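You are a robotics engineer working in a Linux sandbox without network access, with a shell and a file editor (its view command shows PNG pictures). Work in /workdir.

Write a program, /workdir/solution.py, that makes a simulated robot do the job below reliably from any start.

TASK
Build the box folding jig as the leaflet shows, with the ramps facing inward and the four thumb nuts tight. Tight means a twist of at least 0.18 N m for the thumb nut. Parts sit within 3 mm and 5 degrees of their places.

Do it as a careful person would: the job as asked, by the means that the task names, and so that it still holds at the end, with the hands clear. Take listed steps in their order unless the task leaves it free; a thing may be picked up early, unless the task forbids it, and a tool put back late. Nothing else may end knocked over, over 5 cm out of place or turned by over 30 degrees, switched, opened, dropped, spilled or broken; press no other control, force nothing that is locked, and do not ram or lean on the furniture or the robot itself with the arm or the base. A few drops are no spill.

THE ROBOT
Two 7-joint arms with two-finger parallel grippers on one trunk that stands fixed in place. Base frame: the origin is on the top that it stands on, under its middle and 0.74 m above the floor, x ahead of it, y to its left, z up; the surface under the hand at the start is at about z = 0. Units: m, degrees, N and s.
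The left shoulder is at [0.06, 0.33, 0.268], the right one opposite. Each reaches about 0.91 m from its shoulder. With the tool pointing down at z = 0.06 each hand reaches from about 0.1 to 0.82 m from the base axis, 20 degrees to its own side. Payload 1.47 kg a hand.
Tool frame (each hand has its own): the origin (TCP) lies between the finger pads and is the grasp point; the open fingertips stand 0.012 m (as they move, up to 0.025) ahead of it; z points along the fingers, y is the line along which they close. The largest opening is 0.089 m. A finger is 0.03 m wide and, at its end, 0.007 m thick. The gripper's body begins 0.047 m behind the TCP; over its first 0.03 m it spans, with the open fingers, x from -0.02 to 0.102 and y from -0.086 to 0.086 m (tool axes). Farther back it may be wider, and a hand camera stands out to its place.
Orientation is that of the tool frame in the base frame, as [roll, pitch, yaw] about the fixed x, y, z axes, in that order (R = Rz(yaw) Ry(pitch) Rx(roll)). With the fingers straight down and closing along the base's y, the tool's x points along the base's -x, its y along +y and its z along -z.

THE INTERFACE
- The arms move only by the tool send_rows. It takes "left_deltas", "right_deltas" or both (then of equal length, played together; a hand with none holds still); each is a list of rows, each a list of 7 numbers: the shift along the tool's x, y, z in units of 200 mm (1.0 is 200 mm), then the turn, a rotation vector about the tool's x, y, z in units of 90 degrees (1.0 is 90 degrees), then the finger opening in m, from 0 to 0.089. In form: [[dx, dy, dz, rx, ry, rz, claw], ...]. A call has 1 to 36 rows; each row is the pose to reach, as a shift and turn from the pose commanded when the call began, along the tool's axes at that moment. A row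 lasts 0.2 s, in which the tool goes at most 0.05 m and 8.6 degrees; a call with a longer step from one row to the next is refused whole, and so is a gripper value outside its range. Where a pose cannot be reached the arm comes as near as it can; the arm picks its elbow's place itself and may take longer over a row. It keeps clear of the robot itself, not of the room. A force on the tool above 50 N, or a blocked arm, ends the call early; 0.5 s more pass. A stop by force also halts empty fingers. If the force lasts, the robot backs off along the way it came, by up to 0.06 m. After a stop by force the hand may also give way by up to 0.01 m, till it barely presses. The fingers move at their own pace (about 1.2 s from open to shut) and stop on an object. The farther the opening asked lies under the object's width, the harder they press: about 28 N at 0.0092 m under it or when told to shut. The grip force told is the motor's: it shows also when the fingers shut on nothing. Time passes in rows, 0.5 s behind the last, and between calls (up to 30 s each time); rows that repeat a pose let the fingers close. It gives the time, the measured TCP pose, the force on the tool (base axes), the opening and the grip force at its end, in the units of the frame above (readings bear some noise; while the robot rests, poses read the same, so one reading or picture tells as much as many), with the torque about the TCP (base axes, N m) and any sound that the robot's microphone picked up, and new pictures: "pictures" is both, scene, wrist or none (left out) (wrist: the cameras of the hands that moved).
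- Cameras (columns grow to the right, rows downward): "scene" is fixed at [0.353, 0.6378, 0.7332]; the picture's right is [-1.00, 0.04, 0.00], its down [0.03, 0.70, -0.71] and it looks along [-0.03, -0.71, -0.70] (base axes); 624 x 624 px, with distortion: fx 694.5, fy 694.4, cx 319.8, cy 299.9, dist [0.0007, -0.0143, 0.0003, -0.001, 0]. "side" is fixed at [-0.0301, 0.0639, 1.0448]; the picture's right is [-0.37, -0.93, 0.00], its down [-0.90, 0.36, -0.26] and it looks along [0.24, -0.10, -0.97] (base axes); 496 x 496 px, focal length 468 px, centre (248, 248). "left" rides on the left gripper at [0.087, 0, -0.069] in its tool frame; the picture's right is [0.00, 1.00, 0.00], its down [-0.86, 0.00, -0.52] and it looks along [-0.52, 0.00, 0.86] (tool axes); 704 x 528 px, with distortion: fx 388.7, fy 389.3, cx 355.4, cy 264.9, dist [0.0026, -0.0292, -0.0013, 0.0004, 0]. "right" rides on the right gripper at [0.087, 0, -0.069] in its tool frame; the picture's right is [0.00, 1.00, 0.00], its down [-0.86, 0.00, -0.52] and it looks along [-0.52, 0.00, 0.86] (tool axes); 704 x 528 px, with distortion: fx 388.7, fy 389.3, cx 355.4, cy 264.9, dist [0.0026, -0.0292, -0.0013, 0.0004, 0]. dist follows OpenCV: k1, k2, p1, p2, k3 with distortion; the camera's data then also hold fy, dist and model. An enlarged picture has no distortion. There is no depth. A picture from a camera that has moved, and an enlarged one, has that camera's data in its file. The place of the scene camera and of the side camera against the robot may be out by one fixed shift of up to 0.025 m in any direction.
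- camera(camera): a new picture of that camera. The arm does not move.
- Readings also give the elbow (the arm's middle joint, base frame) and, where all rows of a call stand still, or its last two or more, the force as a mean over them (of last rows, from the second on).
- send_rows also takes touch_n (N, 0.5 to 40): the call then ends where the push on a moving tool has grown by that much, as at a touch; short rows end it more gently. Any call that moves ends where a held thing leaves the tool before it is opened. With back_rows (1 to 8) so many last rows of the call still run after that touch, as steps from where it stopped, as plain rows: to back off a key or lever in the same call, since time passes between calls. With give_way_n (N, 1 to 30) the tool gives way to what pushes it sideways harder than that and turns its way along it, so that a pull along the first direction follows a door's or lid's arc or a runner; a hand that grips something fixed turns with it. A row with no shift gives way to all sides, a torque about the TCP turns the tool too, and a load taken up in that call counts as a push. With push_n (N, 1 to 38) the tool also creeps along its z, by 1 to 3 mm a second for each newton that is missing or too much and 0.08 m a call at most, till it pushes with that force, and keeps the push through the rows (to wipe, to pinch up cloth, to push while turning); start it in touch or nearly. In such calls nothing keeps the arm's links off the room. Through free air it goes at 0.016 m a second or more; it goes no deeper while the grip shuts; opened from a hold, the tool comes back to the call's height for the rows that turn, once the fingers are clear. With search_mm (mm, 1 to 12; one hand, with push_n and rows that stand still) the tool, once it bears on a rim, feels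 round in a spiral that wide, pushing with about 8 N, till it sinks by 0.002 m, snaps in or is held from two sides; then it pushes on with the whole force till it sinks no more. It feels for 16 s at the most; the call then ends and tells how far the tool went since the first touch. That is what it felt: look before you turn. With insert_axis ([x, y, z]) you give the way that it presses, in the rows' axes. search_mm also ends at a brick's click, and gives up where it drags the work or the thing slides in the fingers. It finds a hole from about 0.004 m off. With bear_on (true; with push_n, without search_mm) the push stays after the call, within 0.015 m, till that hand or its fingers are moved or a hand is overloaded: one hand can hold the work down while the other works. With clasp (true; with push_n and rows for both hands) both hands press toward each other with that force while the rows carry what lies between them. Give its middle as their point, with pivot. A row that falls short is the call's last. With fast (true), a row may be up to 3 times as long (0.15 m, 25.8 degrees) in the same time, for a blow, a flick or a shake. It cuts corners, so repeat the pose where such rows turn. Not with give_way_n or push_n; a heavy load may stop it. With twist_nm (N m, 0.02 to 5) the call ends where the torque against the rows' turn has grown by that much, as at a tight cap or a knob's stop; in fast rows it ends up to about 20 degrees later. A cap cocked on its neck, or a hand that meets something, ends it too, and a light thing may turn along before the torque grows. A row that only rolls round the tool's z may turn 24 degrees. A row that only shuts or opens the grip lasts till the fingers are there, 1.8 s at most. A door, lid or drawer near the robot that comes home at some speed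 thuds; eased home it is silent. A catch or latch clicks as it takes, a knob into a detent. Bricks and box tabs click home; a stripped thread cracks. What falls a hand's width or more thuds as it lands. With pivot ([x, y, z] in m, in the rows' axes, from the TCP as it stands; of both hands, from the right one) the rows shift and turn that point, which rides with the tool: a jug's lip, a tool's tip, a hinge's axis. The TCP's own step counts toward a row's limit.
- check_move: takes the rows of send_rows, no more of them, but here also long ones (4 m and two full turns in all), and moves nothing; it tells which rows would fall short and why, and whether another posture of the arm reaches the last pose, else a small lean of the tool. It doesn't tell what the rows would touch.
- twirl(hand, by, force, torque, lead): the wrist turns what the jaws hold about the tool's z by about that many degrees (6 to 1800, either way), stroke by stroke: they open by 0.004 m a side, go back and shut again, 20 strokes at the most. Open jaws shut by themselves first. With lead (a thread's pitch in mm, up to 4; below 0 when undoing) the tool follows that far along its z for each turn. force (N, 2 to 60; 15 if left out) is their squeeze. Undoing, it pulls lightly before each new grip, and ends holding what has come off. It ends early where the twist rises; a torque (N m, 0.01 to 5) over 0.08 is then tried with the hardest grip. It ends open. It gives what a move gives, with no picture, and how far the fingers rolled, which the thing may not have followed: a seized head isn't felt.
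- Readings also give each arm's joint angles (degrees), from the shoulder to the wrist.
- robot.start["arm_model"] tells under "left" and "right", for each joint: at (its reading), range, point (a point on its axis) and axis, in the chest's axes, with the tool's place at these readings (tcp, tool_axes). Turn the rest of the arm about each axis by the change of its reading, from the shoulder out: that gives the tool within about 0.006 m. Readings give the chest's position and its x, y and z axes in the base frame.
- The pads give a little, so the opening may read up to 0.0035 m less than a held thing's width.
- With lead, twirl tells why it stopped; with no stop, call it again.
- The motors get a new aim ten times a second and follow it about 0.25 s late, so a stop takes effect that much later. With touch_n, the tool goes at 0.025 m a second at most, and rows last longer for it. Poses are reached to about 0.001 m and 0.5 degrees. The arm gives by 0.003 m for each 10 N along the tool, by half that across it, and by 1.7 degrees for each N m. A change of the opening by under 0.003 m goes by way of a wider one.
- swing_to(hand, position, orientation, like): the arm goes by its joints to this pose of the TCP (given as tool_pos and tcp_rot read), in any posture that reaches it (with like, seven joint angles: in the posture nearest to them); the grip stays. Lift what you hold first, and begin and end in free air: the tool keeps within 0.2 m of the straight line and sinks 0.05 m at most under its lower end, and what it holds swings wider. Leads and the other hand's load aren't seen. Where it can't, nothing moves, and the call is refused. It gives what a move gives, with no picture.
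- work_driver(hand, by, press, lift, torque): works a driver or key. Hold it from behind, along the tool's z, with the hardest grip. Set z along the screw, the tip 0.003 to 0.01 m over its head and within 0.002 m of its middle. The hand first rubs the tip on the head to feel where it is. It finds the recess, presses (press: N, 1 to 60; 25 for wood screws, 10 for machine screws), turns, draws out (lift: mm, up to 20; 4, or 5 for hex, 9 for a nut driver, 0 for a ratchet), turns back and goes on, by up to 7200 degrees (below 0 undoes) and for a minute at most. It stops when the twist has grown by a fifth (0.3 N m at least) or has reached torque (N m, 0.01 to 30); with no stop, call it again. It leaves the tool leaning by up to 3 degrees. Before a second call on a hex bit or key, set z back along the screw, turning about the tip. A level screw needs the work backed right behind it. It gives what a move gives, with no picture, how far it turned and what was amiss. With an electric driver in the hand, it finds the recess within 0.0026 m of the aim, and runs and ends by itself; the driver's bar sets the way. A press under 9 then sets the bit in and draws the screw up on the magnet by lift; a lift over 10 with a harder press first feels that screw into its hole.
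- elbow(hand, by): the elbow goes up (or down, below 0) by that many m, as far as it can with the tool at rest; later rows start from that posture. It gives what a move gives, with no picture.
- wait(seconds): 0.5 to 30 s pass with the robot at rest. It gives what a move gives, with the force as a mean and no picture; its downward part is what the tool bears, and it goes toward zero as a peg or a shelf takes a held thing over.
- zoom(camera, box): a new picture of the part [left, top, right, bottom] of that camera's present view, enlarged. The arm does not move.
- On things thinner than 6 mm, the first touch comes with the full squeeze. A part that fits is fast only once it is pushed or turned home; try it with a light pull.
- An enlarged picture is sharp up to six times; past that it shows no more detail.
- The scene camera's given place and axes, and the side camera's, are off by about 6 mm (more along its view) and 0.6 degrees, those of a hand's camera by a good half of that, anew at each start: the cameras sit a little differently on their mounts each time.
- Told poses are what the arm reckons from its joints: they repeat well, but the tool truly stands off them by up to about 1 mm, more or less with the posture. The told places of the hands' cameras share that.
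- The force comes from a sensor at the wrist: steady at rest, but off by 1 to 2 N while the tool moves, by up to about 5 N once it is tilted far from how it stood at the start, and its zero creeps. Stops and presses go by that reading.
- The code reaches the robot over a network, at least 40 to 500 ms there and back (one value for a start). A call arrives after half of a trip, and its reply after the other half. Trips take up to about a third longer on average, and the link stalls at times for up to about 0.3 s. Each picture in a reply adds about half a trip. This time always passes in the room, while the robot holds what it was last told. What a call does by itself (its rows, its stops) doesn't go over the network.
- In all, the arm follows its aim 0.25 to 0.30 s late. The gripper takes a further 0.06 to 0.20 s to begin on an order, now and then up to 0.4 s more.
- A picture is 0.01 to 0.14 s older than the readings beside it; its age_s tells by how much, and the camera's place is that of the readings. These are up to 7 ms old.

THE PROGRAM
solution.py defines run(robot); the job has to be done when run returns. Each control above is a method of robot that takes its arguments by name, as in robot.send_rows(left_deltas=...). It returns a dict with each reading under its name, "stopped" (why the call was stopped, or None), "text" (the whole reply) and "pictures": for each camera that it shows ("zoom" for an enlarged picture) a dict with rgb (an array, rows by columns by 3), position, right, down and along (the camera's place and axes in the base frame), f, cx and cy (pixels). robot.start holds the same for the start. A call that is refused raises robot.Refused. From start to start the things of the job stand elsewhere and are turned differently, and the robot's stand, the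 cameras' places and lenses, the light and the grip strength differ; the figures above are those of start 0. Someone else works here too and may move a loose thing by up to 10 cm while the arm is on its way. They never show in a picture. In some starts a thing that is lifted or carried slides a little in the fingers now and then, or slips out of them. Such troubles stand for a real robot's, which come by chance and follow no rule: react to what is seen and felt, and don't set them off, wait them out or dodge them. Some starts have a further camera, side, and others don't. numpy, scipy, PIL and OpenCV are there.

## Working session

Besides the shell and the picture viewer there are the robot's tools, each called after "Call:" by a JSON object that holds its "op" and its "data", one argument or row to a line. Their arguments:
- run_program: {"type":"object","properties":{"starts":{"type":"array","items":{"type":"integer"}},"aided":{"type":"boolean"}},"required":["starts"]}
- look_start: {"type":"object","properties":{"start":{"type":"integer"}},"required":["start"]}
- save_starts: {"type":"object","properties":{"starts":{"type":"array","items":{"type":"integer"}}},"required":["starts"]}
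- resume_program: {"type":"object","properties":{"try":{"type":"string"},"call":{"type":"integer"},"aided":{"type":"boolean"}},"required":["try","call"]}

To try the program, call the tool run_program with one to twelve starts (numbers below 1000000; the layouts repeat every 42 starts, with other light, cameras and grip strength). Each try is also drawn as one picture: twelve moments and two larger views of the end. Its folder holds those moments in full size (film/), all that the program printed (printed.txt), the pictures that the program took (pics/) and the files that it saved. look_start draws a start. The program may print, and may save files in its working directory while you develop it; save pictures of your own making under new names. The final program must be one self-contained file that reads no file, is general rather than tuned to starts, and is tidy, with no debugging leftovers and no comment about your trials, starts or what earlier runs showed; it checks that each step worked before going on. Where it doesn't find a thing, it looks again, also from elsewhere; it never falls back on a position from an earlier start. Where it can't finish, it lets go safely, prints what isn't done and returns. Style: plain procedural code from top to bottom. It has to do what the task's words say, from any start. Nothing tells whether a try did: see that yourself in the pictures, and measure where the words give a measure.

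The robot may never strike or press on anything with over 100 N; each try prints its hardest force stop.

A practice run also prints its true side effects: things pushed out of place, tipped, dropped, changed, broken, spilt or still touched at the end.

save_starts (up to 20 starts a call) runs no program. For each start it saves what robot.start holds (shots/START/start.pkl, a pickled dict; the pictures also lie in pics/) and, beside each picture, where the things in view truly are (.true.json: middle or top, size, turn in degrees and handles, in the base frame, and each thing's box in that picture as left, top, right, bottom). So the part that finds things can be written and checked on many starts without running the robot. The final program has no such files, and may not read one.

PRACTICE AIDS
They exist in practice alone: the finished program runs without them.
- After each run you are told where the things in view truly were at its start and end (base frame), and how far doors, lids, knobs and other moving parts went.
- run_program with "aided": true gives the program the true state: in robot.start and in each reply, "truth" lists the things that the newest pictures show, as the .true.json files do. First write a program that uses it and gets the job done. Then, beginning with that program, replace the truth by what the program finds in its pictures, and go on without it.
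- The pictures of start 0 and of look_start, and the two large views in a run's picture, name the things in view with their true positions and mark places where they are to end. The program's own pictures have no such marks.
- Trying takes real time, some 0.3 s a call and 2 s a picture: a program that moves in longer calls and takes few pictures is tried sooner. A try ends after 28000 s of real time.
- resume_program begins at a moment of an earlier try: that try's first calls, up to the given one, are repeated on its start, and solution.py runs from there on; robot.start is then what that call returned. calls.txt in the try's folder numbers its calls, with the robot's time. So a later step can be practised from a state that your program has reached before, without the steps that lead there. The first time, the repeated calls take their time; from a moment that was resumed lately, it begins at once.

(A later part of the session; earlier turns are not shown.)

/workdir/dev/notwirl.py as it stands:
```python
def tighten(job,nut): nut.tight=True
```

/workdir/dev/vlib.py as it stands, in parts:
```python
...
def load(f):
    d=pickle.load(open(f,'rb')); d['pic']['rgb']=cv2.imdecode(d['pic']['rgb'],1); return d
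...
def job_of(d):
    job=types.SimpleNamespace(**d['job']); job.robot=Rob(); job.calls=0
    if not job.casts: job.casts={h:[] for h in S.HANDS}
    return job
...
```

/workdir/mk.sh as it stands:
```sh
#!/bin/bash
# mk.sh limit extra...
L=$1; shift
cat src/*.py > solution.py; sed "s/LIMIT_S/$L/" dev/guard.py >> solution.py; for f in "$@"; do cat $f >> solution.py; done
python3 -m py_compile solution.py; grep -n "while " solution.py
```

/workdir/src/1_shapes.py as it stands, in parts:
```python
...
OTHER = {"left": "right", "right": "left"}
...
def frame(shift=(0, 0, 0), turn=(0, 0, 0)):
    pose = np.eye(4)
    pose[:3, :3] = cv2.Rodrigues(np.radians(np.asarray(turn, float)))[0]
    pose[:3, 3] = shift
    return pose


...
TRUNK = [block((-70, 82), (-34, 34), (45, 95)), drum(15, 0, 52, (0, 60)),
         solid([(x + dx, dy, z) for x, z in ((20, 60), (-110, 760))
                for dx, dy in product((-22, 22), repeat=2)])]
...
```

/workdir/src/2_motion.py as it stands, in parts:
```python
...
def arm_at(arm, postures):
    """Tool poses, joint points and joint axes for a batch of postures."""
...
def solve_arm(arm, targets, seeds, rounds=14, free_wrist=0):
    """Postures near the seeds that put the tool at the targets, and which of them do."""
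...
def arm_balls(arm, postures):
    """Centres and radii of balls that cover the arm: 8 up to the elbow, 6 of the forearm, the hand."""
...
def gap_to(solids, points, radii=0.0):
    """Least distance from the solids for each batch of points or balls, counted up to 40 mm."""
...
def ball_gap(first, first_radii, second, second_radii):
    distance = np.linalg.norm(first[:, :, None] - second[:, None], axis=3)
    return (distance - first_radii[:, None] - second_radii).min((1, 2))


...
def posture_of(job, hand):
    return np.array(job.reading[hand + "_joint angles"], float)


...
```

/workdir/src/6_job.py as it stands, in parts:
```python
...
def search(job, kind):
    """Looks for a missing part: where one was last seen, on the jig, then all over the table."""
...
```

Call:
{"op": "run_program", "data": {
  "starts": [1,4,29],
  "aided": true
}}

```text
start 1: the program ran to its end; ended at 530 s after 465 calls; force stops 2, the hardest at 110 N; side effects: none; picture: runs/011_start1/film.png
truly, at the start (base frame, m): jig base middle [0.348, 0.13, 0.036], turned -90.0 degrees; long fence middle [0.526, 0.401, 0.033], turned -153.0 degrees; short fence middle [0.402, 0.385, 0.03], turned -90.0 degrees; long fence middle [0.334, 0.385, 0.034], turned -90.0 degrees; short fence middle [0.137, 0.117, 0.022], turned 102.0 degrees; corner clamp middle [0.579, -0.161, 0.006], turned -133.0 degrees; corner clamp middle [0.188, -0.266, 0.006], turned -60.0 degrees; corner clamp middle [0.136, -0.158, 0.006], turned 53.0 degrees; corner clamp middle [0.439, -0.301, 0.006], turned -107.0 degrees; thumb nut middle [0.308, -0.291, 0.007], turned 4.0 degrees; thumb nut middle [0.259, -0.179, 0.015], turned 78.0 degrees; thumb nut middle [0.369, -0.061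, 0.015], turned 128.0 degrees; thumb nut middle [0.166, -0.033, 0.007], turned 7.0 degrees; clamp board middle [0.368, -0.125, 0.004], turned -90.0 degrees; jig leaflet middle [0.619, 0.121, 0.133], turned -89.0 degrees; fence board middle [0.368, 0.385, 0.004], turned -90.0 degrees
truly, at the end (base frame, m): jig base middle [0.348, 0.13, 0.036], turned -90.0 degrees; long fence middle [0.27, 0.13, 0.054], turned 90.0 degrees; short fence middle [0.348, 0.032, 0.05], turned 180.0 degrees; long fence middle [0.426, 0.13, 0.054], turned -90.0 degrees; short fence middle [0.349, 0.228, 0.05], turned 0.0 degrees; corner clamp middle [0.283, 0.044, 0.05], turned -180.0 degrees; corner clamp middle [0.481, 0.005, 0.006], turned 24.0 degrees; corner clamp middle [0.415, 0.216, 0.05], turned 0.0 degrees; corner clamp middle [0.415, 0.045, 0.05], turned -90.0 degrees; thumb nut middle [0.308, -0.291, 0.007], turned 4.0 degrees; thumb nut middle [0.261, -0.175, 0.015], turned 78.0 degrees; thumb nut middle [0.371, -0.057, 0.015], turned 128.0 degrees; thumb nut middle [0.166, -0.033, 0.007], turned 7.0 degrees; yellow t-shirt middle [0.3, -0.593, 0.011], its own corners (two of the hem, then the upper outer ends) [[0.328, -0.703, 0.013], [0.252, -0.702, 0.007], [0.234, -0.623, 0.009], [0.363, -0.622, 0.011]], the middle of its top edge [0.305, -0.705, 0.009], 28% lying open; fence board middle [0.368, 0.385, 0.004], turned -90.0 degrees; red t-shirt middle [0.09, -0.593, 0.011], its own corners (two of the hem, then the upper outer ends) [[0.118, -0.703, 0.013], [0.042, -0.702, 0.007], [0.024, -0.623, 0.009], [0.153, -0.622, 0.011]], the middle of its top edge [0.095, -0.705, 0.009], 29% lying open
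Not finished: too many attempts were needed. Not in place: 1 x clamp, 4 x nut. Tight thumb nuts: 0 of 4.

start 4: the program ran to its end; ended at 1036 s after 500 calls; force stops 0; side effects: none; picture: runs/011_start4/film.png
truly, at the start (base frame, m): jig base middle [0.255, -0.17, 0.036], turned 98.0 degrees; long fence middle [0.495, 0.182, 0.033], turned -112.0 degrees; short fence middle [0.346, 0.088, 0.03], turned 86.0 degrees; long fence middle [0.216, 0.187, 0.026], turned -160.0 degrees; short fence middle [0.192, 0.038, 0.027], turned -28.0 degrees; corner clamp middle [0.422, -0.387, 0.014], turned 150.0 degrees; corner clamp middle [0.434, -0.566, 0.006], turned 89.0 degrees; corner clamp middle [0.134, -0.447, 0.006], turned 27.0 degrees; corner clamp middle [0.252, -0.416, 0.014], turned -128.0 degrees; thumb nut middle [0.348, -0.521, 0.012], turned -72.0 degrees; thumb nut middle [0.257, -0.579, 0.007], turned -86.0 degrees; thumb nut middle [0.269, -0.504, 0.015], turned 13.0 degrees; thumb nut middle [0.432, -0.164, 0.007], turned -46.0 degrees; jig leaflet middle [0.617, -0.181, 0.133], turned -91.0 degrees; fence board middle [0.368, 0.085, 0.004], turned -90.0 degrees; red t-shirt middle [0.09, -0.893, 0.011], its own corners (two of the hem, then the upper outer ends) [[0.118, -1.003, 0.013], [0.043, -1.002, 0.007], [0.024, -0.923, 0.009], [0.154, -0.922, 0.011]], the middle of its top edge [0.095, -1.005, 0.009], 29% lying open
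truly, at the end (base frame, m): jig base middle [0.255, -0.17, 0.036], turned 98.0 degrees; long fence middle [0.179, -0.182, 0.054], turned 98.0 degrees; short fence middle [0.27, -0.268, 0.05], turned -172.0 degrees; long fence middle [0.333, -0.158, 0.054], turned -82.0 degrees; short fence middle [0.242, -0.074, 0.05], turned 8.0 degrees; corner clamp middle [0.308, -0.075, 0.05], turned 8.0 degrees; corner clamp middle [0.178, -0.094, 0.05], turned 98.0 degrees; corner clamp middle [0.202, -0.264, 0.05], turned -172.0 degrees; corner clamp middle [0.333, -0.246, 0.05], turned -78.0 degrees; thumb nut middle [0.166, -0.095, 0.07], turned -156.0 degrees; thumb nut middle [0.353, -0.228, 0.065], turned 25.0 degrees; thumb nut middle [0.321, -0.059, 0.071], turned 111.0 degrees; thumb nut middle [0.35, -0.259, 0.071], turned 32.0 degrees; clamp board middle [0.368, -0.425, 0.004], turned -90.0 degrees
Not finished: a nut was not found. Not in place: 2 x nut. Tight thumb nuts: 2 of 4.

start 29: the program crashed; ended at 940 s after 448 calls; force stops 0; side effects: jig clamp1 is still touched; picture: runs/011_start29/film.png
truly, at the start (base frame, m): jig base middle [0.348, 0.13, 0.036], turned -90.0 degrees; long fence middle [0.548, 0.481, 0.015], turned -83.0 degrees; short fence middle [0.402, 0.385, 0.03], turned -90.0 degrees; long fence middle [0.334, 0.385, 0.034], turned -90.0 degrees; short fence middle [0.178, 0.423, 0.015], turned -83.0 degrees; corner clamp middle [0.471, -0.161, 0.014], turned -18.0 degrees; corner clamp middle [0.481, -0.273, 0.006], turned -151.0 degrees; corner clamp middle [0.408, -0.057, 0.014], turned 34.0 degrees; corner clamp middle [0.254, -0.264, 0.006], turned 165.0 degrees; thumb nut middle [0.579, -0.132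, 0.007], turned 152.0 degrees; thumb nut middle [0.128, 0.154, 0.007], turned -153.0 degrees; thumb nut middle [0.175, -0.155, 0.007], turned -104.0 degrees; thumb nut middle [0.111, 0.017, 0.007], turned -14.0 degrees; jig leaflet middle [0.628, 0.128, 0.133], turned -90.0 degrees; clamp board middle [0.368, -0.125, 0.004], turned -90.0 degrees; fence board middle [0.368, 0.385, 0.004], turned -90.0 degrees
truly, at the end (base frame, m): jig base middle [0.348, 0.13, 0.036], turned -90.0 degrees; long fence middle [0.426, 0.13, 0.054], turned -90.0 degrees; short fence middle [0.348, 0.032, 0.05], turned 180.0 degrees; long fence middle [0.27, 0.131, 0.054], turned 90.0 degrees; short fence middle [0.347, 0.229, 0.05], turned 0.0 degrees; corner clamp middle [0.414, 0.043, 0.05], turned -90.0 degrees; corner clamp middle [0.48, -0.275, 0.076], turned -152.0 degrees; corner clamp middle [0.408, -0.057, 0.014], turned 34.0 degrees; corner clamp middle [0.283, 0.043, 0.05], turned -180.0 degrees; thumb nut middle [0.579, -0.132, 0.007], turned 152.0 degrees; thumb nut middle [0.128, 0.154, 0.007], turned -153.0 degrees; thumb nut middle [0.175, -0.155, 0.007], turned -104.0 degrees; thumb nut middle [0.111, 0.017, 0.007], turned -14.0 degrees; clamp board middle [0.368, -0.125, 0.004], turned -90.0 degrees; jig leaflet middle [0.628, 0.128, 0.133], turned -90.0 degrees; yellow t-shirt middle [0.3, -0.593, 0.011], its own corners (two of the hem, then the upper outer ends) [[0.328, -0.703, 0.013], [0.253, -0.702, 0.007], [0.234, -0.623, 0.009], [0.364, -0.622, 0.011]], the middle of its top edge [0.305, -0.704, 0.009], 28% lying open
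dev time budget
```

```bash
cd /workdir
grep -v '^#' runs/011_start1/log.txt | cut -c1-170 | uniq -c | head -120; grep '!\[' runs/011_start1/log.txt | cut -c1-330 | head -20
```

```text
      1   < fit base s0.40 [ 1.7 -2.4 -0.  -1.7]
      1   < fit base s0.58 [-3.9  1.2 -0.  -0.4]
      1   < locate cl loose q0.29 [ 33.4 -21.5   0.   -0.   -0.  -90. ]
      1   < survey base [349.1 129.8  -0. ] 89.9 [array([ 2.2, -0.3, -1.4,  0.3,  0. ,  0.3]), array([ 0.6, -4.7, -4.1,  0.3, -0. , -0.3])]sh[402.8 386.   30. ] y-90 t0 q0.73; sh
      1 > pick_up lo[334.9 385.7  34. ] y-90 t0 left cost 0.8 grip 0.0
      1   < locate lo loose q0.43 [-0.2 -0.2  1.  -0.1  0.9 -0.4]
      1   < locate lo loose q0.43 [ -1.4 -27.5  46.  124.2 123.8   4.3]
      1   < look_again GONE
      1   < pick_up FAILED
      1 > pick_up lo[527.6 401.4  30.8] y-152 t5 left cost 2.8 grip 0.0
      1   < locate lo loose q0.57 [ 0.3 -0.4  1.6 -1.  -1.2 -0.4]
      1   < look_again lo[527.5 401.4  32.2] y-153 t6
      1   < locate lo held q0.19 [ 0.1  0.4  0.5  0.1  1.1 -0.2]
      1 > fit_in_place lo[529.  398.4 102.1] y-153 t6 in l
      1   < locate lo held q0.71 [ 1.6 -1.3  0.7  0.3  0.7 -0.2]
      1   < fit base s0.78 [ 0.5  0.3 -0.   0.1]
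      1   < locate lo held q0.73 [-0.3 -0.1  0.1  0.2  0.1  0.1]
      1   < fit base s0.81 [-0.3 -0.4  0.2  0. ]
      1   < sink_onto ok [ 0.3 -0.3  0.7]
      1   < fit base s0.77 [-0.2 -0.1  0.2  0. ]
      1   < locate lo seat q0.74 [-0.2  0.   0.8  0.1  0.1  0.3]
      1 > pick_up lo[337.6 325.7  28.1] y90 t175 right cost 29.6 grip 3.6
      1   < locate lo loose q0.50 [10.   0.9 -4.   6.5  1.4 -0.3]
      1   < look_again lo[335.2 336.3  31.6] y90 t179
      1   < pick_up FAILED
      1 > pick_up lo[335.2 336.3  31.6] y90 t179 left cost 29.2 grip 3.6
      1   < locate lo loose q-0.18 [-0.5  0.5  0.1  0.5  0.6  2.5]
      1   < locate lo loose q0.64 [ -5.   26.2   1.2  -3.8  -3.3 -78.6]
      1   < look_again GONE
      1   < pick_up FAILED
      1 > pick_up lo[283.3 391.4  35.1] y-79 t5 left cost 2.0 grip 0.0
      1   < locate lo loose q0.62 [ 5.7 -0.1 -0.8  0.4  4.5 -0.3]
      1   < look_again lo[284.5 383.7  34. ] y-79 t0
      1   < locate lo held q0.67 [ 0.4  1.1  0.8  0.   0.2 -0.1]
      1 > fit_in_place lo[285.4 383.6 105. ] y-79 t0 in l
      1   < locate lo held q0.68 [-0.7 -0.  -0.   0.1  0.1 -0.2]
      1   < fit base s0.78 [ 1.1  0.7  0.6 -0.3]
      1   < locate lo held q0.67 [ 0.4  0.3  0.3 -0.1  0.1  0.2]
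      1   < fit base s0.78 [-0.6 -0.2  0.7  0.2]
      1   < sink_onto ok [ 0.6 -0.6  0.3]
      1   < fit base s0.76 [-0.2  0.   0.5  0.1]
      1   < locate lo seat q0.72 [ 0.3  0.3  0.4 -0.2 -0.1 -0.1]
      1 > pick_up sh[402.8 386.   30. ] y-90 t0 left cost 0.8 grip 0.0
      1   < locate sh loose q0.82 [ 0.7 -0.2  0.4 -0.5  0.1 -0.3]
      1   < look_again sh[402.8 385.7  30. ] y-90 t0
      1   < locate sh held q0.62 [ 0.3  1.1  0.5 -0.1  0.   0.8]
      1 > fit_in_place sh[403.8 385.1 100.9] y-89 t0 in l
      1   < locate sh held q0.55 [  -1.4   -1.9   -0.    -0.    -0.5 -179.9]
      1   < fit base s0.73 [ 0.8 -0.4  0.7  0.1]
      1   < locate sh held q0.57 [-0.4 -0.6  0.3  0.1 -0.3 -0.5]
      1 > fit_in_place sh[349.3  33.1 121.1] y-0 t1 in l
      1   < locate sh held q0.57 [ 0.3  0.2 -0.1  0.4 -0.3  0.4]
      1   < fit base s0.80 [-0.8  0.3 -0.  -0.2]
      1   < locate sh held q0.57 [-0.3  0.3 -0.9  0.   0.7 -0.1]
      1   < fit base s0.79 [-0.2 -0.   0.1 -0.1]
      1   < sink_onto STUCK [ 0.4 -0.3 13.4]
      1   < locate sh held q0.57 [ 0.4  0.1  0.   0.1 -0.2 -0.1]
      1   < fit base s0.79 [0.5 0.  0.  0.1]
      1   < locate sh held q0.56 [-0.4 -0.  -0.1 -0.1  0.2  0. ]
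      1   < fit base s0.76 [-0.4  0.   0.  -0.1]
      1   < sink_onto ok [ 0.8  0.6 -0.5]
      1   < fit base s0.76 [ 0.5  0.2 -0.1  0.1]
      1   < locate sh seat q0.82 [  0.3   0.2   0.6  -0.   -0.1 179.4]
      1   < check_seat NOT SEATED
      1 > pick_up sh[349.1 228.8  50.5] y179 t0 left cost 0.6 grip 0.0
      1   < locate sh loose q0.82 [-0.   0.3  0.1 -0.   0.  -0. ]
      1   < look_again sh[349.  228.6  50.5] y179 t0
      1   < locate sh held q0.70 [-1.2 -0.3 -1.  -0.4 -0.2  0.4]
      1 > fit_in_place sh[349.7 228.8 120.1] y180 t0 in l
      1   < locate sh held q0.75 [-0.1  0.2  0.3  0.   0.1 -0. ]
      1   < fit base s0.75 [ 0.  -0.5  0.7  0.1]
      1   < locate sh held q0.77 [ 0.1  0.2 -0.2 -0.  -0.1  0.1]
      1   < fit base s0.67 [-0.6 -0.7  0.2 -0.2]
      1   < sink_onto ok [0.2 0.2 0.1]
      1   < fit base s0.63 [0.3 0.6 0.3 0.1]
      1   < locate sh seat q0.83 [-0.2 -0.3  0.3 -0.3  0.2 -0.1]
      1 > pick_up sh[137.6 117.8  22. ] y102 t0 right cost 1.5 grip 0.0
      1   < locate sh loose q0.85 [-2.4 -0.8 -0.4 -0.1 -0.2 -0.3]
      1   < look_again sh[138.5 116.2  22. ] y102 t0
      1   < locate sh held q0.78 [-1.3 -1.2 -0.6 -0.1  0.2  0.2]
      1 > fit_in_place sh[140.7 115.4  92. ] y102 t0 in r
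      1   < locate sh held q0.79 [ 1.6  0.3 -0.2 -0.1 -0.1  0.2]
      1   < fit base s0.69 [-2.4  0.7 -0.7  0.1]
      1   < locate sh held q0.78 [ 0.5  0.1  0.5  0.  -0.3 -0. ]
      1   < fit base s0.83 [ 0.5 -0.4 -0.1  0.1]
      1   < sink_onto ok [ 0.4  0.6 -0.5]
      1   < fit base s0.85 [ 0.4  0.1 -0.4 -0.2]
      1   < locate sh seat q0.84 [ 0.5  0.5 -0.2  0.1 -0.3  0. ]
      1 > pick_up cl[ 188.3 -266.     6. ] y-60 t0 left cost 1.8 grip 0.0
      1   < pick_up FAILED
      1 > pick_up cl[ 439.2 -301.3    6. ] y-107 t0 right cost 1.6 grip 0.0
      1   < locate cl loose q0.88 [ 1.7 -0.9 -0.9  0.1  0.3  0.1]
      1   < look_again cl[ 438.8 -302.3    6. ] y-107 t0
      1   < locate cl held q0.86 [ 1.2 -0.1 -1.3  0.  -0.1  0.8]
      1 > fit_in_place cl[ 437.6 -303.8   75. ] y-106 t0 in r
      1   < locate cl held q0.83 [ 0.3 -0.1 -0.1  0.1 -0.3  0.1]
      1   < fit base s0.87 [-0.4 -0.  -0.3 -0. ]
      1   < locate cl held q0.83 [-0.2  0.1  0.5  0.   0.1  0. ]
      1   < fit base s0.83 [ 0.  -0.1 -0.1  0. ]
      1   < sink_onto ok [-0.  -0.2 -0.1]
      1   < fit base s0.87 [ 0.   0.  -0.1 -0. ]
      1   < locate cl seat q0.82 [ 0.1  0.2 -0.9  0.3  0.1 -0.5]
      1 > pick_up cl[ 580.  -161.4    6. ] y-133 t0 right cost 2.0 grip 0.0
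      1   < locate cl loose q0.83 [ 1.7 -0.5 -1.5 -0.   0.1  0.4]
      1   < look_again cl[ 579.3 -162.2    6. ] y-133 t0
      1   < locate cl held q0.78 [ 1.1 -0.6 -1.1  0.1 -0.4  0.1]
      1 > fit_in_place cl[ 577.7 -162.4   75.1] y-133 t0 in r
      1   < locate cl held q0.80 [-0.5 -0.7 -0.2 -0.5 -0.2 -0.1]
      1   < fit base s0.82 [ 1.3 -0.2  0.3  0. ]
      1   < locate cl held q0.79 [-0.  -0.2  0.6  0.1  0.1 -0. ]
      1   < fit base s0.75 [ 0.3  0.3 -0.1 -0. ]
      1   < sink_onto ok [ 0.1  0.6 -0.2]
      1   < fit base s0.86 [-0.5  0.1 -0.3  0. ]
      1   < locate cl seat q0.84 [-0.2 -0.5 -0.7 -0.2  0.1 -0.1]
      1 > pick_up cl[ 137.2 -158.1    6. ] y52 t0 left cost 1.8 grip 0.0
      1   < locate cl loose q0.84 [ 0.4  0.1 -0.6 -0.3  0.1  0.1]
      1   < look_again cl[ 136.8 -157.6    6. ] y53 t0
      1   < locate cl held q0.84 [ 0.2 -0.3 -0.4  0.2 -0.1 -0.6]
      1 > fit_in_place cl[ 136.8 -157.    76. ] y52 t0 in l
      1   < locate cl held q0.67 [ 0.5  0.9 -0.3  0.4  0.1  0.1]
#50 send_ l t=103.8 [269.9, 128.1, 65.7] [-179.6, 0.8, -89.6] F [0.1, 0.0, -0.9] Tz 0.02 w 29.9  !["stopped in row 10 (left hand): the force on the tool changed by as much as was asked; the commanded pose now lies on the row's line, as far along as the tool got"] [117]
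#105 send_ l t=207.4 [348.8, 227.5, 79.3] [-178.9, -0.4, 179.1] F [-0.1, 0.0, -0.6] Tz 0.0 w 29.9  !["stopped in row 6 (left hand): the force on the tool changed by as much as was asked; the commanded pose now lies on the row's line, as far along as the tool got"] [212]
#110 send_ l t=215.1 [349.1, 228.4, 65.6] [-179.3, 0.0, 179.2] F [-0.2, 0.2, 0.5] Tz 0.05 w 29.9  !["stopped in row 10 (left hand): the force on the tool changed by as much as was asked; the commanded pose now lies on the row's line, as far along as the tool got"] [220]
#150 send_ r t=279.9 [348.5, 227.8, 65.3] [-179.8, 0.2, -0.2] F [-0.2, -0.1, 0.0] Tz 0.01 w 29.9  !["stopped in row 10 (right hand): the force on the tool changed by as much as was asked; the commanded pose now lies on the row's line, as far along as the tool got"] [276]
#217 send_ l t=389.6 [424.4, 225.2, 96.3] [179.8, -0.5, -44.8] F [-0.5, -0.3, 0.6] Tz 0.01 w 48.2  !["stopped in row 8 (left hand): the force on the tool changed by as much as was asked; the commanded pose now lies on the row's line, as far along as the tool got"] [362]
#222 send_ l t=396.9 [424.1, 225.4, 69.2] [179.5, 0.2, -44.9] F [0.1, -0.4, 0.8] Tz 0.0 w 48.2  !["stopped in row 16 (left hand): the force on the tool changed by as much as was asked; the commanded pose now lies on the row's line, as far along as the tool got"] [369]
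#272 swing r t=449.3 [560.4, 8.8, 688.4] [-95.1, -20.4, -51.5] F [-1.3, -1.5, -4.4] Tz 0.01 w 48.2 q [166, -30, -78, 57, 101, -49, -76] off 22 !['stops so far: 1, the hardest at 50 N', 'stopped (right hand): the force on the tool passed its limit at 50 N (the readings are from after the stop); the commanded pose is now the measu
#456 swing r t=494.1 [564.9, 12.5, 694.2] [-89.6, -24.6, -52.9] F [-4.0, -3.6, -8.3] Tz 0.13 w 48.2 q [155, -28, -75, 68, 97, -39, -68] off 20 !['stops so far: 2, the hardest at 110 N', 'stopped (right hand): the force on the tool passed its limit at 110 N (the readings are from after the stop); the commanded pose is now the mea
#458 send_ r t=518.9 [550.7, 16.6, 123.2] [-89.6, -23.2, -53.1] F [-0.1, 0.4, -0.5] Tz -0.01 w 48.2  !['the right forearm leant on something, up to 54 N', 'hardest press of base, trunk or arm so far: 53 N', 'stops so far: 3, the hardest at 110 N', 'stopped in row 30 (right hand): the arm was blocked (forearm on something outside
#459 send_ r t=520.1 [550.5, 16.8, 123.7] [-89.5, -23.1, -53.1] F [-0.4, 0.7, -0.5] Tz -0.07 w 55.4  !['the right forearm leant on something, up to 11 N', 'hardest press of base, trunk or arm so far: 53 N', 'stops so far: 3, the hardest at 110 N'] [587]
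#460 send_ r t=521.7 [550.8, 16.7, 192.4] [-89.6, -23.2, -53.1] F [-0.2, 0.7, 0.2] Tz -0.06 w 55.4  !['the right forearm leant on something, up to 11 N', 'hardest press of base, trunk or arm so far: 53 N', 'stops so far: 3, the hardest at 110 N'] [588]
#461 send_ r t=523.3 [550.7, 16.8, 192.4] [-89.6, -23.2, -53.1] F [-0.1, 0.7, -0.1] Tz -0.06 w 88.9  !['hardest press of base, trunk or arm so far: 53 N', 'stops so far: 3, the hardest at 110 N'] [589]
#462 swing r t=524.3 [550.8, 16.1, 252.3] [-89.7, -23.2, -53.1] F [0.2, 0.4, 0.1] Tz 0.01 w 88.9 q [154, -75, -102, 136, -4, -72, -3] off 0 !['hardest press of base, trunk or arm so far: 53 N', 'stops so far: 3, the hardest at 110 N'] [589]
#463 swing r t=526.1 [646.6, -229.2, 466.7] [-79.8, -32.6, -62.6] F [-0.2, 0.7, -0.2] Tz -0.06 w 88.9 q [105, -64, -77, 133, -5, -32, 0] off 2 !['hardest press of base, trunk or arm so far: 53 N', 'stops so far: 3, the hardest at 110 N'] [590]
#464 swing r t=527.8 [557.2, -392.2, 563.6] [-100.5, -54.9, -55.2] F [0.3, 0.7, -0.3] Tz -0.03 w 88.9 q [57, -54, -51, 130, -1, 9, -4] off 1 !['hardest press of base, trunk or arm so far: 53 N', 'stops so far: 3, the hardest at 110 N'] [591]
#465 swing r t=530.5 [284.4, -519.3, 368.9] [179.9, 0.0, -37.8] F [0.2, 0.4, -0.5] Tz 0.01 w 88.9 q [-40, -35, 0, 125, 0, 90, -2] off 0 !['hardest press of base, trunk or arm so far: 53 N', 'stops so far: 3, the hardest at 110 N'] [592]
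```

```bash
cd /workdir && L=runs/011_start1/log.txt; grep -c REFUSED runs/011_*/log.txt; grep -h REFUSED runs/011_*/log.txt | sed 's/.*\] //' | sed 's/[0-9.]\+/N/g' | sort | uniq -c; grep -E "^#(15[3-9]|16[0-6]) " $L | cut -c1-200; echo ...; awk '/^#226 /,/^#275 /' $L | grep -v "camera\|locate" | cut -c1-150 | head -48; grep -h -o "q \[.*off [0-9]*" runs/011_*/log.txt | awk '$NF>14' | head -20
```

```text
runs/011_start1/log.txt:118
runs/011_start29/log.txt:18
runs/011_start4/log.txt:6
    142 it found no way there; nothing moved
#153 send_ r t=284.4 [348.5, 227.4, 136.0] [-179.8, 0.2, -0.2] F [0.0, 0.1, 0.0] Tz 0.01 w 88.9   [278]
#154 camera right [0.9/279]
#155 swing r t=288.2 [531.9, -234.5, 305.5] [179.8, -0.8, -51.6] F [-0.3, 0.1, -0.2] Tz 0.01 w 88.9 q [13, 0, -2, 104, -1, 76, 64] off 3  [282]
#156 swing r t=290.7 [286.2, -518.1, 369.2] [-179.9, 0.2, -103.9] F [-0.3, -0.1, -0.6] Tz 0.01 w 88.9 q [-40, -35, 0, 125, 0, 90, 64] off 0  [283]
#157 swing l t=293.5 [515.8, 176.8, 285.7] [-179.7, 0.2, -99.8] F [0.0, 0.0, 0.0] Tz 0.01 w 88.9 q [18, 0, 1, 107, 0, 72, -81] off 2  [284]
#158 REFUSED swing_to [ 201.6 -269.5   94.8] [ 78.  36.  -1.  89.   1.  55. -29.] it found no way there; nothing moved
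#159 REFUSED swing_to [ 201.6 -269.5  154.8] [ 78.  32.  -1.  85.   1.  63. -29.] it found no way there; nothing moved
#160 swing l t=295.8 [516.2, 176.9, 425.1] [-179.7, 0.2, -99.8] F [0.0, 0.0, 0.0] Tz 0.01 w 88.9 q [17, 4, 2, 80, 0, 96, -81] off 0  [286]
#161 swing l t=297.3 [447.8, -97.7, 268.3] [179.8, -0.1, -102.5] F [0.0, 0.0, 0.0] Tz 0.01 w 88.9 q [46, 20, 2, 84, 0, 76, -54] off 1  [286]
#162 REFUSED swing_to [ 201.6 -269.5   94.8] [ 78.  36.  -1.  89.   1.  55. -29.] it found no way there; nothing moved
#163 swing l t=301.0 [499.2, 298.6, 352.9] [180.0, 0.4, -58.6] F [0.2, -0.1, -0.1] Tz 0.01 w 88.9 q [3, -7, 1, 104, 0, 83, -54] off 0  [289]
#164 swing l t=302.6 [284.8, 517.7, 369.2] [-179.9, -0.3, -14.3] F [-0.1, 0.1, 0.2] Tz 0.01 w 88.9 q [-38, -35, -1, 125, 0, 90, -54] off 1  [290]
#165 swing r t=306.0 [446.1, -313.7, 94.8] [179.8, 0.0, 28.3] F [0.1, 0.3, -0.1] Tz 0.01 w 88.9 q [0, -3, 2, 145, 0, 38, -26] off 2  [292]
#166 camera right [0.9/293]
...
  < fit base s0.78 [-0.3 -0.5  0.3  0.2]
> pick_up cl[ 188.3 -266.     6. ] y-60 t0 left cost 3.5 grip 0.0
#227 swing l t=404.7 [411.2, -37.8, 137.7] [-179.5, -0.5, 14.7] F [0.0, 0.1, -0.4] Tz 0.0 w 88.6 q [44, 13, 2, 116, -2, 51, 62] off 1  [375]
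#228 REFUSED swing_to [ 201.6 -269.5   94.8] [ 75.  36.   2.  89.  -2.  55. 153.] it found no way there; nothing moved
#229 REFUSED swing_to [ 201.6 -269.5  154.8] [ 75.  32.   3.  85.  -2.  63. 153.] it found no way there; nothing moved
#230 swing l t=406.2 [410.5, -38.2, 277.7] [-179.6, -0.5, 14.7] F [-0.2, -0.1, -0.1] Tz 0.01 w 88.6 q [44, 6, 3, 102, -1, 73, 62] off 0  [376]
#231 REFUSED swing_to [ 201.6 -269.5   94.8] [ 75.  36.   2.  89.  -2.  55. 153.] it found no way there; nothing moved
  < pick_up FAILED
> pick_up cl[ 188.3 -266.     6. ] y-60 t0 left cost 3.7 grip 0.0
#232 REFUSED swing_to [ 201.6 -269.5   94.8] [ 45.  44.  42.  87. -32.  61. -10.] it found no way there; nothing moved
#233 REFUSED swing_to [ 201.6 -269.5  154.8] [ 45.  40.  44.  84. -29.  68. -11.] it found no way there; nothing moved
#234 swing l t=408.5 [411.3, -37.7, 417.8] [-179.6, -0.5, 14.8] F [-0.1, -0.1, -0.1] Tz 0.0 w 88.6 q [43, 10, 4, 73, -1, 97, 62] off 0  [378]
#235 REFUSED swing_to [ 201.6 -269.5   94.8] [ 45.  44.  42.  87. -32.  61. -10.] it found no way there; nothing moved
  < pick_up FAILED
> pick_up cl[ 188.3 -266.     6. ] y-60 t0 left cost 4.4 grip 0.0
#236 REFUSED swing_to [ 201.6 -269.5   94.8] [ 35.  55.  61.  86. -50.  69.  -1.] it found no way there; nothing moved
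#237 REFUSED swing_to [ 201.6 -269.5  154.8] [ 35.  51.  64.  82. -46.  75.  -3.] it found no way there; nothing moved
#238 swing l t=411.1 [392.8, -22.9, 528.0] [179.8, -1.0, 14.8] F [0.0, -0.2, -0.2] Tz 0.0 w 88.6 q [46, 27, 4, 26, -4, 127, 62] off 2  [381]
#239 swing l t=412.6 [412.1, -161.6, 265.4] [-169.6, 5.7, -35.3] F [-0.3, -0.3, -0.5] Tz 0.0 w 88.6 q [42, 40, 29, 56, -25, 98, 30] off 2  [382]
#240 REFUSED swing_to [ 201.6 -269.5   94.8] [ 35.  55.  61.  86. -50.  69.  -1.] it found no way there; nothing moved
  < pick_up FAILED
> pick_up cl[ 188.3 -266.     6. ] y-60 t0 left cost 6.6 grip 0.0
#241 REFUSED swing_to [ 201.6 -269.5   94.8] [ 46.  44.  40.  88. -31.  60. 170.] it found no way there; nothing moved
#242 REFUSED swing_to [ 201.6 -269.5  154.8] [ 46.  39.  43.  84. -28.  67. 168.] it found no way there; nothing moved
#243 swing l t=415.3 [376.5, -137.9, 383.3] [-169.0, 4.7, -34.7] F [-0.3, -0.1, -0.1] Tz 0.0 w 88.6 q [59, 54, 19, 7, -27, 129, 21] off 0  [385]
#244 REFUSED swing_to [ 201.6 -269.5   94.8] [ 46.  44.  40.  88. -31.  60. 170.] it found no way there; nothing moved
  < pick_up FAILED
> pick_up cl[ 188.3 -266.     6. ] y-60 t0 right cost 7.3 grip 0.0
#245 swing l t=417.9 [520.4, 240.7, 464.0] [-167.7, -0.4, 6.2] F [-1.2, -0.4, 0.0] Tz -0.04 w 88.6 q [13, 9, 6, 66, -13, 109, 21] off 3  [387]
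#246 swing l t=420.7 [284.9, 518.4, 369.3] [179.9, 0.0, 61.2] F [0.1, -0.2, -0.2] Tz 0.01 w 88.6 q [-40, -35, 0, 125, 0, 90, 21] off 0  [389]
#247 swing r t=424.0 [545.6, -339.8, 364.2] [-121.0, 39.9, -86.1] F [0.2, 0.5, 0.3] Tz -0.02 w 88.6 q [2, -27, -8, 143, 85, 26, 34] off 0  [390]
#248 swing r t=425.6 [461.3, -320.8, 200.8] [-139.2, 26.3, -107.5] F [-0.4, 0.3, 0.0] Tz -0.02 w 88.6 q [23, -24, -12, 152, 128, -6, -3] off 0  [391]
#249 swing r t=427.2 [201.1, -269.8, 95.1] [-179.6, -0.2, -105.1] F [-0.2, 0.3, -0.1] Tz 0.01 w 88.6 q [46, -20, -17, 161, 170, -39, -37] off 1  [392]
  < look_again cl[ 188.4 -265.6    6. ] y-60 t0
#251 send_ r t=429.2 [201.5, -269.4, 95.2] [-179.8, -0.1, -105.1] F [0.4, 0.1, 0.1] Tz 0.0 w 88.6   [395]
#252 send_ r t=430.8 [201.5, -269.3, 95.1] [-179.8, -0.1, -104.6] F [0.1, 0.1, -0.1] Tz 0.01 w 64.4   [396]
#253 send_ r t=434.4 [202.0, -269.7, 25.4] [-179.8, -0.1, -104.6] F [-0.1, 0.3, 0.3] Tz 0.0 w 64.4   [398]
#254 send_ r t=436.0 [201.9, -269.7, 25.5] [-179.8, -0.1, -104.6] F [-0.1, 0.0, 0.8] Tz 0.0 w 48.2   [399]
#255 send_ r t=437.6 [201.4, -269.4, 95.1] [-179.8, -0.1, -104.6] F [0.0, 0.6, -0.7] Tz 0.0 w 48.2   [400]
> fit_in_place cl[ 189.7 -264.3   74.7] y-60 t1 in r
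#257 swing r t=439.5 [436.5, -157.7, 155.0] [-144.0, 1.7, -70.5] F [0.0, 0.0, -0.4] Tz 0.04 w 48.2 q [54, -8, -14, 144, 127, -15, -22] off 1  [403]
#258 REFUSED swing_to [463.9  86.3 224.4] [ 57.   4.  -8. 127.  84.  10.  -7.] it found no way there; nothing moved
#259 REFUSED swing_to [395.5 197.4 261.7] [ 61.   9.  -6. 116.  63.  26.   1.] it found no way there; nothing moved
#260 swing r t=441.2 [436.8, -157.7, 296.0] [-143.9, 1.9, -70.6] F [-0.3, 0.4, -0.3] Tz -0.02 w 48.2 q [78, -20, -36, 123, 146, -42, -50] off 0  [405]
#261 swing r t=442.7 [534.3, -9.7, 404.6] [-115.6, -13.4, -50.8] F [-0.2, 0.5, -0.4] Tz -0.04 w 48.2 q [76, -7, -28, 114, 113, -17, -36] off 4  [406]
#262 REFUSED swing_to [463.4 194.7 412.2] [ 73.   5. -17. 108.  72.   8. -13.] it found no way there; nothing moved
> fit_in_place cl[546.4  -4.6 383.6] y-21 t65 in r
#264 REFUSED swing_to [348.8 288.1 306. ] [ 54.  15.  10. 103.  42.  23.   3.] it found no way there; nothing moved
q [166, -30, -78, 57, 101, -49, -76] off 22
q [155, -28, -75, 68, 97, -39, -68] off 20
q [55, 43, 11, 34, -6, 80, -18] off 20
```

View /workdir/runs/011_start1/film.png

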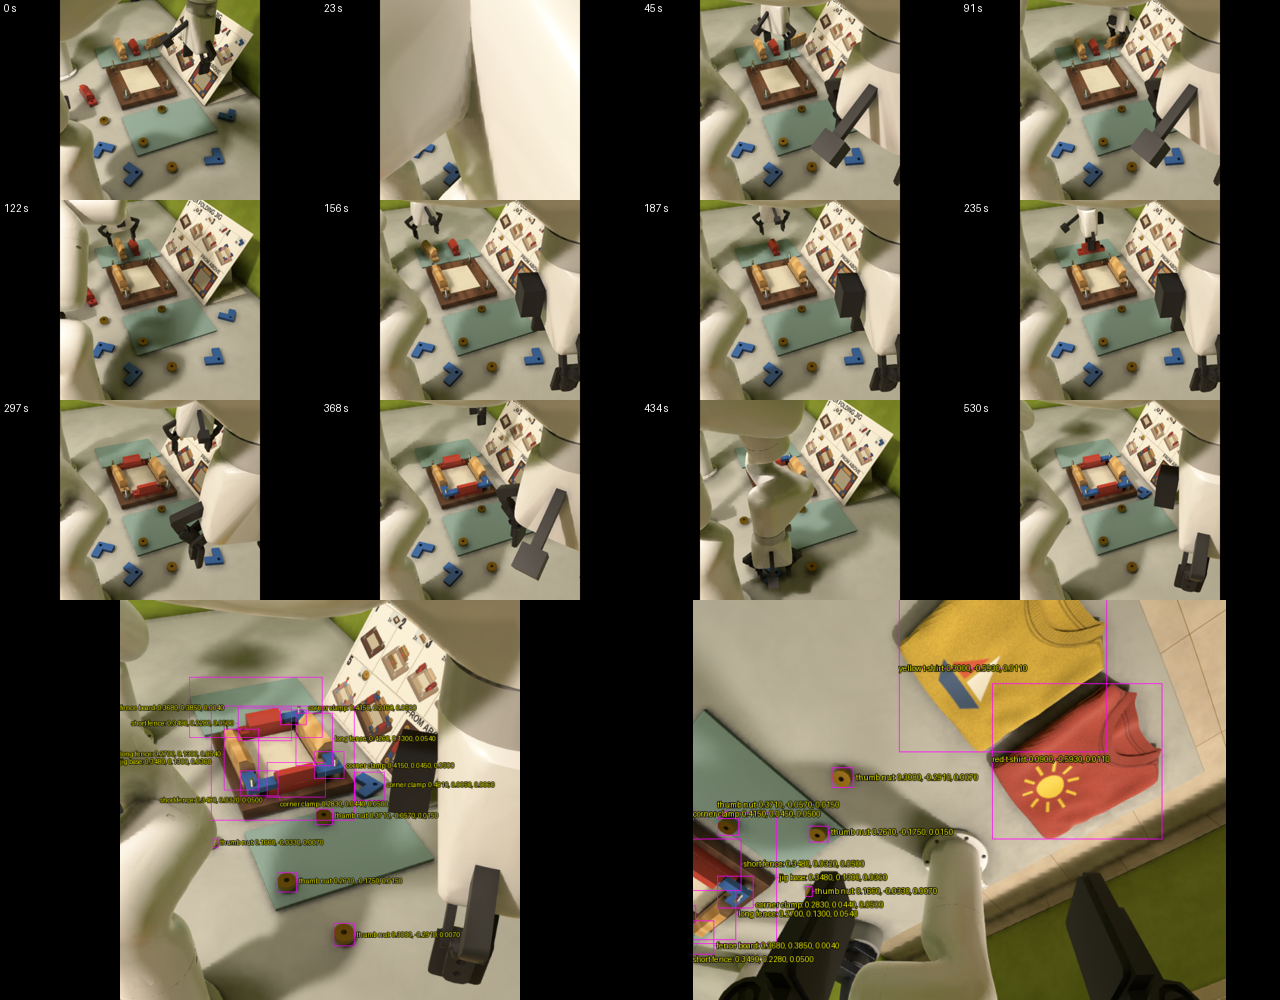

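```bash
cd /workdir && cat > dev/refus.py <<'EOF'
import sys,re; sys.path.insert(0,'/workdir/dev'); from vlib import *
def events(folder):
    d=load(sorted(glob.glob(folder+'/v*.pkl'))[0]); job=job_of(d); q={h:S.posture_of(job,h) for h in S.HANDS}; w={h:89 for h in S.HANDS}
    for l in open(folder+'/log.txt'):
        m=re.match(r'#(\d+) (swing|send_|twirl) (\w) t=\S+ (\[.*?\]) (\[.*?\]).* w (\S+)',l)
        if m:
            h='left' if m[3]=='l' else 'right'; w[h]=float(m[6])
            if m[2]=='swing': n=np.array(eval(re.search(r'q (\[.*?\])',l)[1]),float); yield job,int(m[1]),h,q[h],n,q[S.OTHER[h]],w[h],'STOP' if 'stopped' in l else 'ok'; q[h]=n
            else:
                T=S.frame(eval(m[4])); T[:3,:3]=S.Rotation.from_euler('xyz',eval(m[5]),degrees=True).as_matrix(); q[h]=S.solve_arm(job.arms[h],[T],[q[h]],20)[0][0]
        m=re.match(r'#(\d+) REFUSED swing_to \[(.*?)\] \[(.*?)\]',l)
        if m:
            p=np.array(m[2].split(),float); n=np.array(m[3].split(),float); h=min(S.HANDS,key=lambda h:np.linalg.norm(S.arm_at(job.arms[h],n)[0][0,:3,3]-p))
            yield job,int(m[1]),h,q[h],n,q[S.OTHER[h]],w[h],'REF'
if __name__=='__main__':
  seen=set(); oks=[]
  for f in sys.argv[1:]:
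    for job,c,h,a,b,o,w,res in events(f):
        P=np.linspace(a,b,21); C,r=S.arm_balls(job.arms[h],P); O,_=S.arm_balls(job.arms[S.OTHER[h]],o); T=S.arm_at(job.arms[h],P)[0]
        g=[S.ball_gap(C[:,4:],r[4:],O,r).min(),S.gap_to(S.TRUNK[:3],C[:,4:],r[4:]+150).min()+150,S.ball_gap(C[:,12:],r[12:],C[:,:6],r[:6]).min()]
        key=(h,tuple((b/14).round()))
        if res=='ok': oks.append(g)
        elif key not in seen and not(f.endswith('t1') and 275<c<450):
            seen.add(key); print(f[-2:],c,res,h[0],a.astype(int).tolist(),b.astype(int).tolist(),T[-1,:3,3].astype(int).tolist(),'w%d'%w,'other/mast/self',np.round(g).astype(int).tolist())
  print('ok',np.sort(oks,0)[:8].round().T); print(job.arms['left'].low,job.arms['left'].high)
EOF
python3 dev/refus.py runs/011_*; grep -E "^#(27[0-2]|45[4-6]) " runs/011_start1/log.txt | cut -c1-700
```

```text
t1 143 REF r [77, 6, 2, 130, 0, 43, -21] [76, 1, 4, 126, 0, 53, -22] [138, 116, 169] w29 other/mast/self [46, 58, 210]
t1 158 REF l [18, 0, 1, 107, 0, 72, -81] [78, 36, -1, 89, 1, 55, -29] [195, -270, 94] w88 other/mast/self [33, 66, 262]
t1 159 REF l [18, 0, 1, 107, 0, 72, -81] [78, 32, -1, 85, 1, 63, -29] [194, -271, 155] w88 other/mast/self [24, 66, 262]
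t1 228 REF l [44, 13, 2, 116, -2, 51, 62] [75, 36, 2, 89, -2, 55, 153] [204, -268, 94] w88 other/mast/self [40, 74, 243]
t1 229 REF l [44, 13, 2, 116, -2, 51, 62] [75, 32, 3, 85, -2, 63, 153] [196, -271, 155] w88 other/mast/self [25, 72, 243]
t1 232 REF l [44, 6, 3, 102, -1, 73, 62] [45, 44, 42, 87, -32, 61, -10] [207, -270, 99] w88 other/mast/self [42, 124, 272]
t1 233 REF l [44, 6, 3, 102, -1, 73, 62] [45, 40, 44, 84, -29, 68, -11] [201, -268, 153] w88 other/mast/self [31, 122, 272]
t1 236 REF l [43, 10, 4, 73, -1, 97, 62] [35, 55, 61, 86, -50, 69, -1] [199, -270, 93] w88 other/mast/self [36, 131, 299]
t1 237 REF l [43, 10, 4, 73, -1, 97, 62] [35, 51, 64, 82, -46, 75, -3] [198, -273, 154] w88 other/mast/self [28, 130, 305]
t1 241 REF l [42, 40, 29, 56, -25, 98, 30] [46, 44, 40, 88, -31, 60, 170] [207, -265, 87] w88 other/mast/self [45, 123, 296]
t1 242 REF l [42, 40, 29, 56, -25, 98, 30] [46, 39, 43, 84, -28, 67, 168] [197, -273, 160] w88 other/mast/self [26, 128, 302]
t1 258 REF r [54, -8, -14, 144, 127, -15, -22] [57, 4, -8, 127, 84, 10, -7] [463, 84, 225] w48 other/mast/self [325, 152, 158]
t1 259 REF r [54, -8, -14, 144, 127, -15, -22] [61, 9, -6, 116, 63, 26, 1] [386, 199, 255] w48 other/mast/self [265, 151, 158]
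t1 262 REF r [76, -7, -28, 114, 113, -17, -36] [73, 5, -17, 108, 72, 8, -13] [459, 199, 408] w48 other/mast/self [266, 138, 247]
t1 264 REF r [76, -7, -28, 114, 113, -17, -36] [54, 15, 10, 103, 42, 23, 3] [348, 288, 310] w48 other/mast/self [189, 129, 247]
t1 267 REF r [148, -9, -99, 75, 151, -41, -83] [121, 3, -65, 79, 108, -15, -53] [490, 110, 695] w48 other/mast/self [268, 150, 302]
t1 269 REF r [148, -9, -99, 75, 151, -41, -83] [117, 5, -58, 79, 102, -13, -50] [459, 151, 698] w48 other/mast/self [235, 138, 302]
t1 270 REF r [148, -9, -99, 75, 151, -41, -83] [118, 5, -58, 74, 103, -9, -53] [431, 163, 748] w48 other/mast/self [237, 132, 302]
t1 272 STOP r [172, -30, -83, 54, 110, -67, -74] [166, -30, -78, 57, 101, -49, -76] [561, 7, 685] w48 other/mast/self [405, 190, 325]
t1 274 REF r [166, -30, -78, 57, 101, -49, -76] [131, -31, -59, 74, 76, -14, -60] [561, -68, 835] w48 other/mast/self [415, 190, 315]
t1 455 REF r [166, -30, -78, 57, 101, -49, -76] [139, -17, -58, 69, 76, -24, -53] [438, 30, 876] w48 other/mast/self [347, 190, 321]
t1 456 STOP r [166, -30, -78, 57, 101, -49, -76] [155, -28, -75, 68, 97, -39, -68] [567, 10, 692] w48 other/mast/self [402, 190, 322]
t1 457 REF r [155, -28, -75, 68, 97, -39, -68] [103, -22, -39, 113, 48, 1, -77] [413, 128, 608] w48 other/mast/self [304, 190, 249]
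29 338 REF r [47, 25, 4, 95, 11, 39, -32] [75, 45, 6, 85, 14, 22, -31] [180, 400, 98] w88 other/mast/self [16, 71, 285]
29 342 REF r [47, 21, 4, 78, 8, 60, -28] [58, 59, 37, 63, -33, 53, -4] [190, 398, 94] w88 other/mast/self [21, 116, 310]
29 348 REF r [47, 40, 20, 62, -13, 57, -15] [52, 51, 35, 84, -32, 25, -2] [182, 400, 103] w88 other/mast/self [16, 121, 302]
29 349 REF r [47, 40, 20, 62, -13, 57, -15] [50, 46, 39, 83, -29, 32, -4] [179, 398, 163] w88 other/mast/self [1, 129, 304]
29 352 REF r [55, 43, 11, 34, -6, 80, -18] [80, 44, 0, 85, 22, 23, 144] [178, 400, 106] w88 other/mast/self [12, 57, 301]
29 355 REF r [60, 31, 11, 40, -8, 86, -11] [74, 40, -1, 74, 20, 39, 143] [246, 402, 209] w88 other/mast/self [10, 81, 315]
29 356 REF r [60, 31, 11, 40, -8, 86, -11] [50, 68, 59, 61, -56, 61, 4] [184, 400, 97] w88 other/mast/self [17, 112, 328]
29 364 REF r [52, 54, 45, 41, -31, 80, -16] [38, 66, 62, 81, -67, 39, 13] [171, 400, 102] w88 other/mast/self [8, 121, 306]
t4 112 REF r [-90, -35, 26, 157, -112, -12, 57] [-107, -34, 36, 167, -152, -45, 101] [140, -434, 94] w88 other/mast/self [322, 107, 16]
t4 113 REF r [-90, -35, 26, 157, -112, -12, 57] [-106, -43, 30, 162, -156, -60, 102] [139, -429, 153] w88 other/mast/self [314, 87, 10]
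t4 184 REF r [0, -33, 3, 161, -90, -50, -11] [-8, -30, 20, 159, -167, -51, 37] [191, -275, 139] w48 other/mast/self [339, 105, 20]
t4 185 REF r [0, -33, 3, 161, -90, -50, -11] [-8, -36, 17, 152, -168, -63, 37] [196, -273, 201] w48 other/mast/self [338, 112, 16]
ok [[19. 22. 27. 38. 40. 56. 59. 59.]
 [25. 25. 33. 33. 33. 33. 33. 33.]
 [12. 13. 21. 23. 28. 28. 31. 33.]]
[-172. -113. -172.    0. -172.  -92. -172.] [172. 115. 172. 178. 172. 175. 172.]
#270 REFUSED swing_to [435.4 157.  752.7] [118.   5. -58.  74. 103.  -9. -53.] it found no way there; nothing moved
#271 swing r t=447.9 [533.4, -10.1, 604.3] [-115.4, -13.4, -50.6] F [-0.6, 0.7, 0.0] Tz -0.08 w 48.2 q [172, -30, -83, 54, 110, -67, -74] off 3  [413]
#272 swing r t=449.3 [560.4, 8.8, 688.4] [-95.1, -20.4, -51.5] F [-1.3, -1.5, -4.4] Tz 0.01 w 48.2 q [166, -30, -78, 57, 101, -49, -76] off 22 !['stops so far: 1, the hardest at 50 N', 'stopped (right hand): the force on the tool passed its limit at 50 N (the readings are from after the stop); the commanded pose is now the measured one'] [415]
#454 REFUSED swing_to [561.4 -73.1 838.6] [131. -31. -59.  74.  76. -14. -60.] it found no way there; nothing moved
#455 REFUSED swing_to [439.2  33.3 875.4] [139. -17. -58.  69.  76. -24. -53.] it found no way there; nothing moved
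#456 swing r t=494.1 [564.9, 12.5, 694.2] [-89.6, -24.6, -52.9] F [-4.0, -3.6, -8.3] Tz 0.13 w 48.2 q [155, -28, -75, 68, 97, -39, -68] off 20 !['stops so far: 2, the hardest at 110 N', 'stopped (right hand): the force on the tool passed its limit at 110 N (the readings are from after the stop); the commanded pose is now the measured one'] [569]
```

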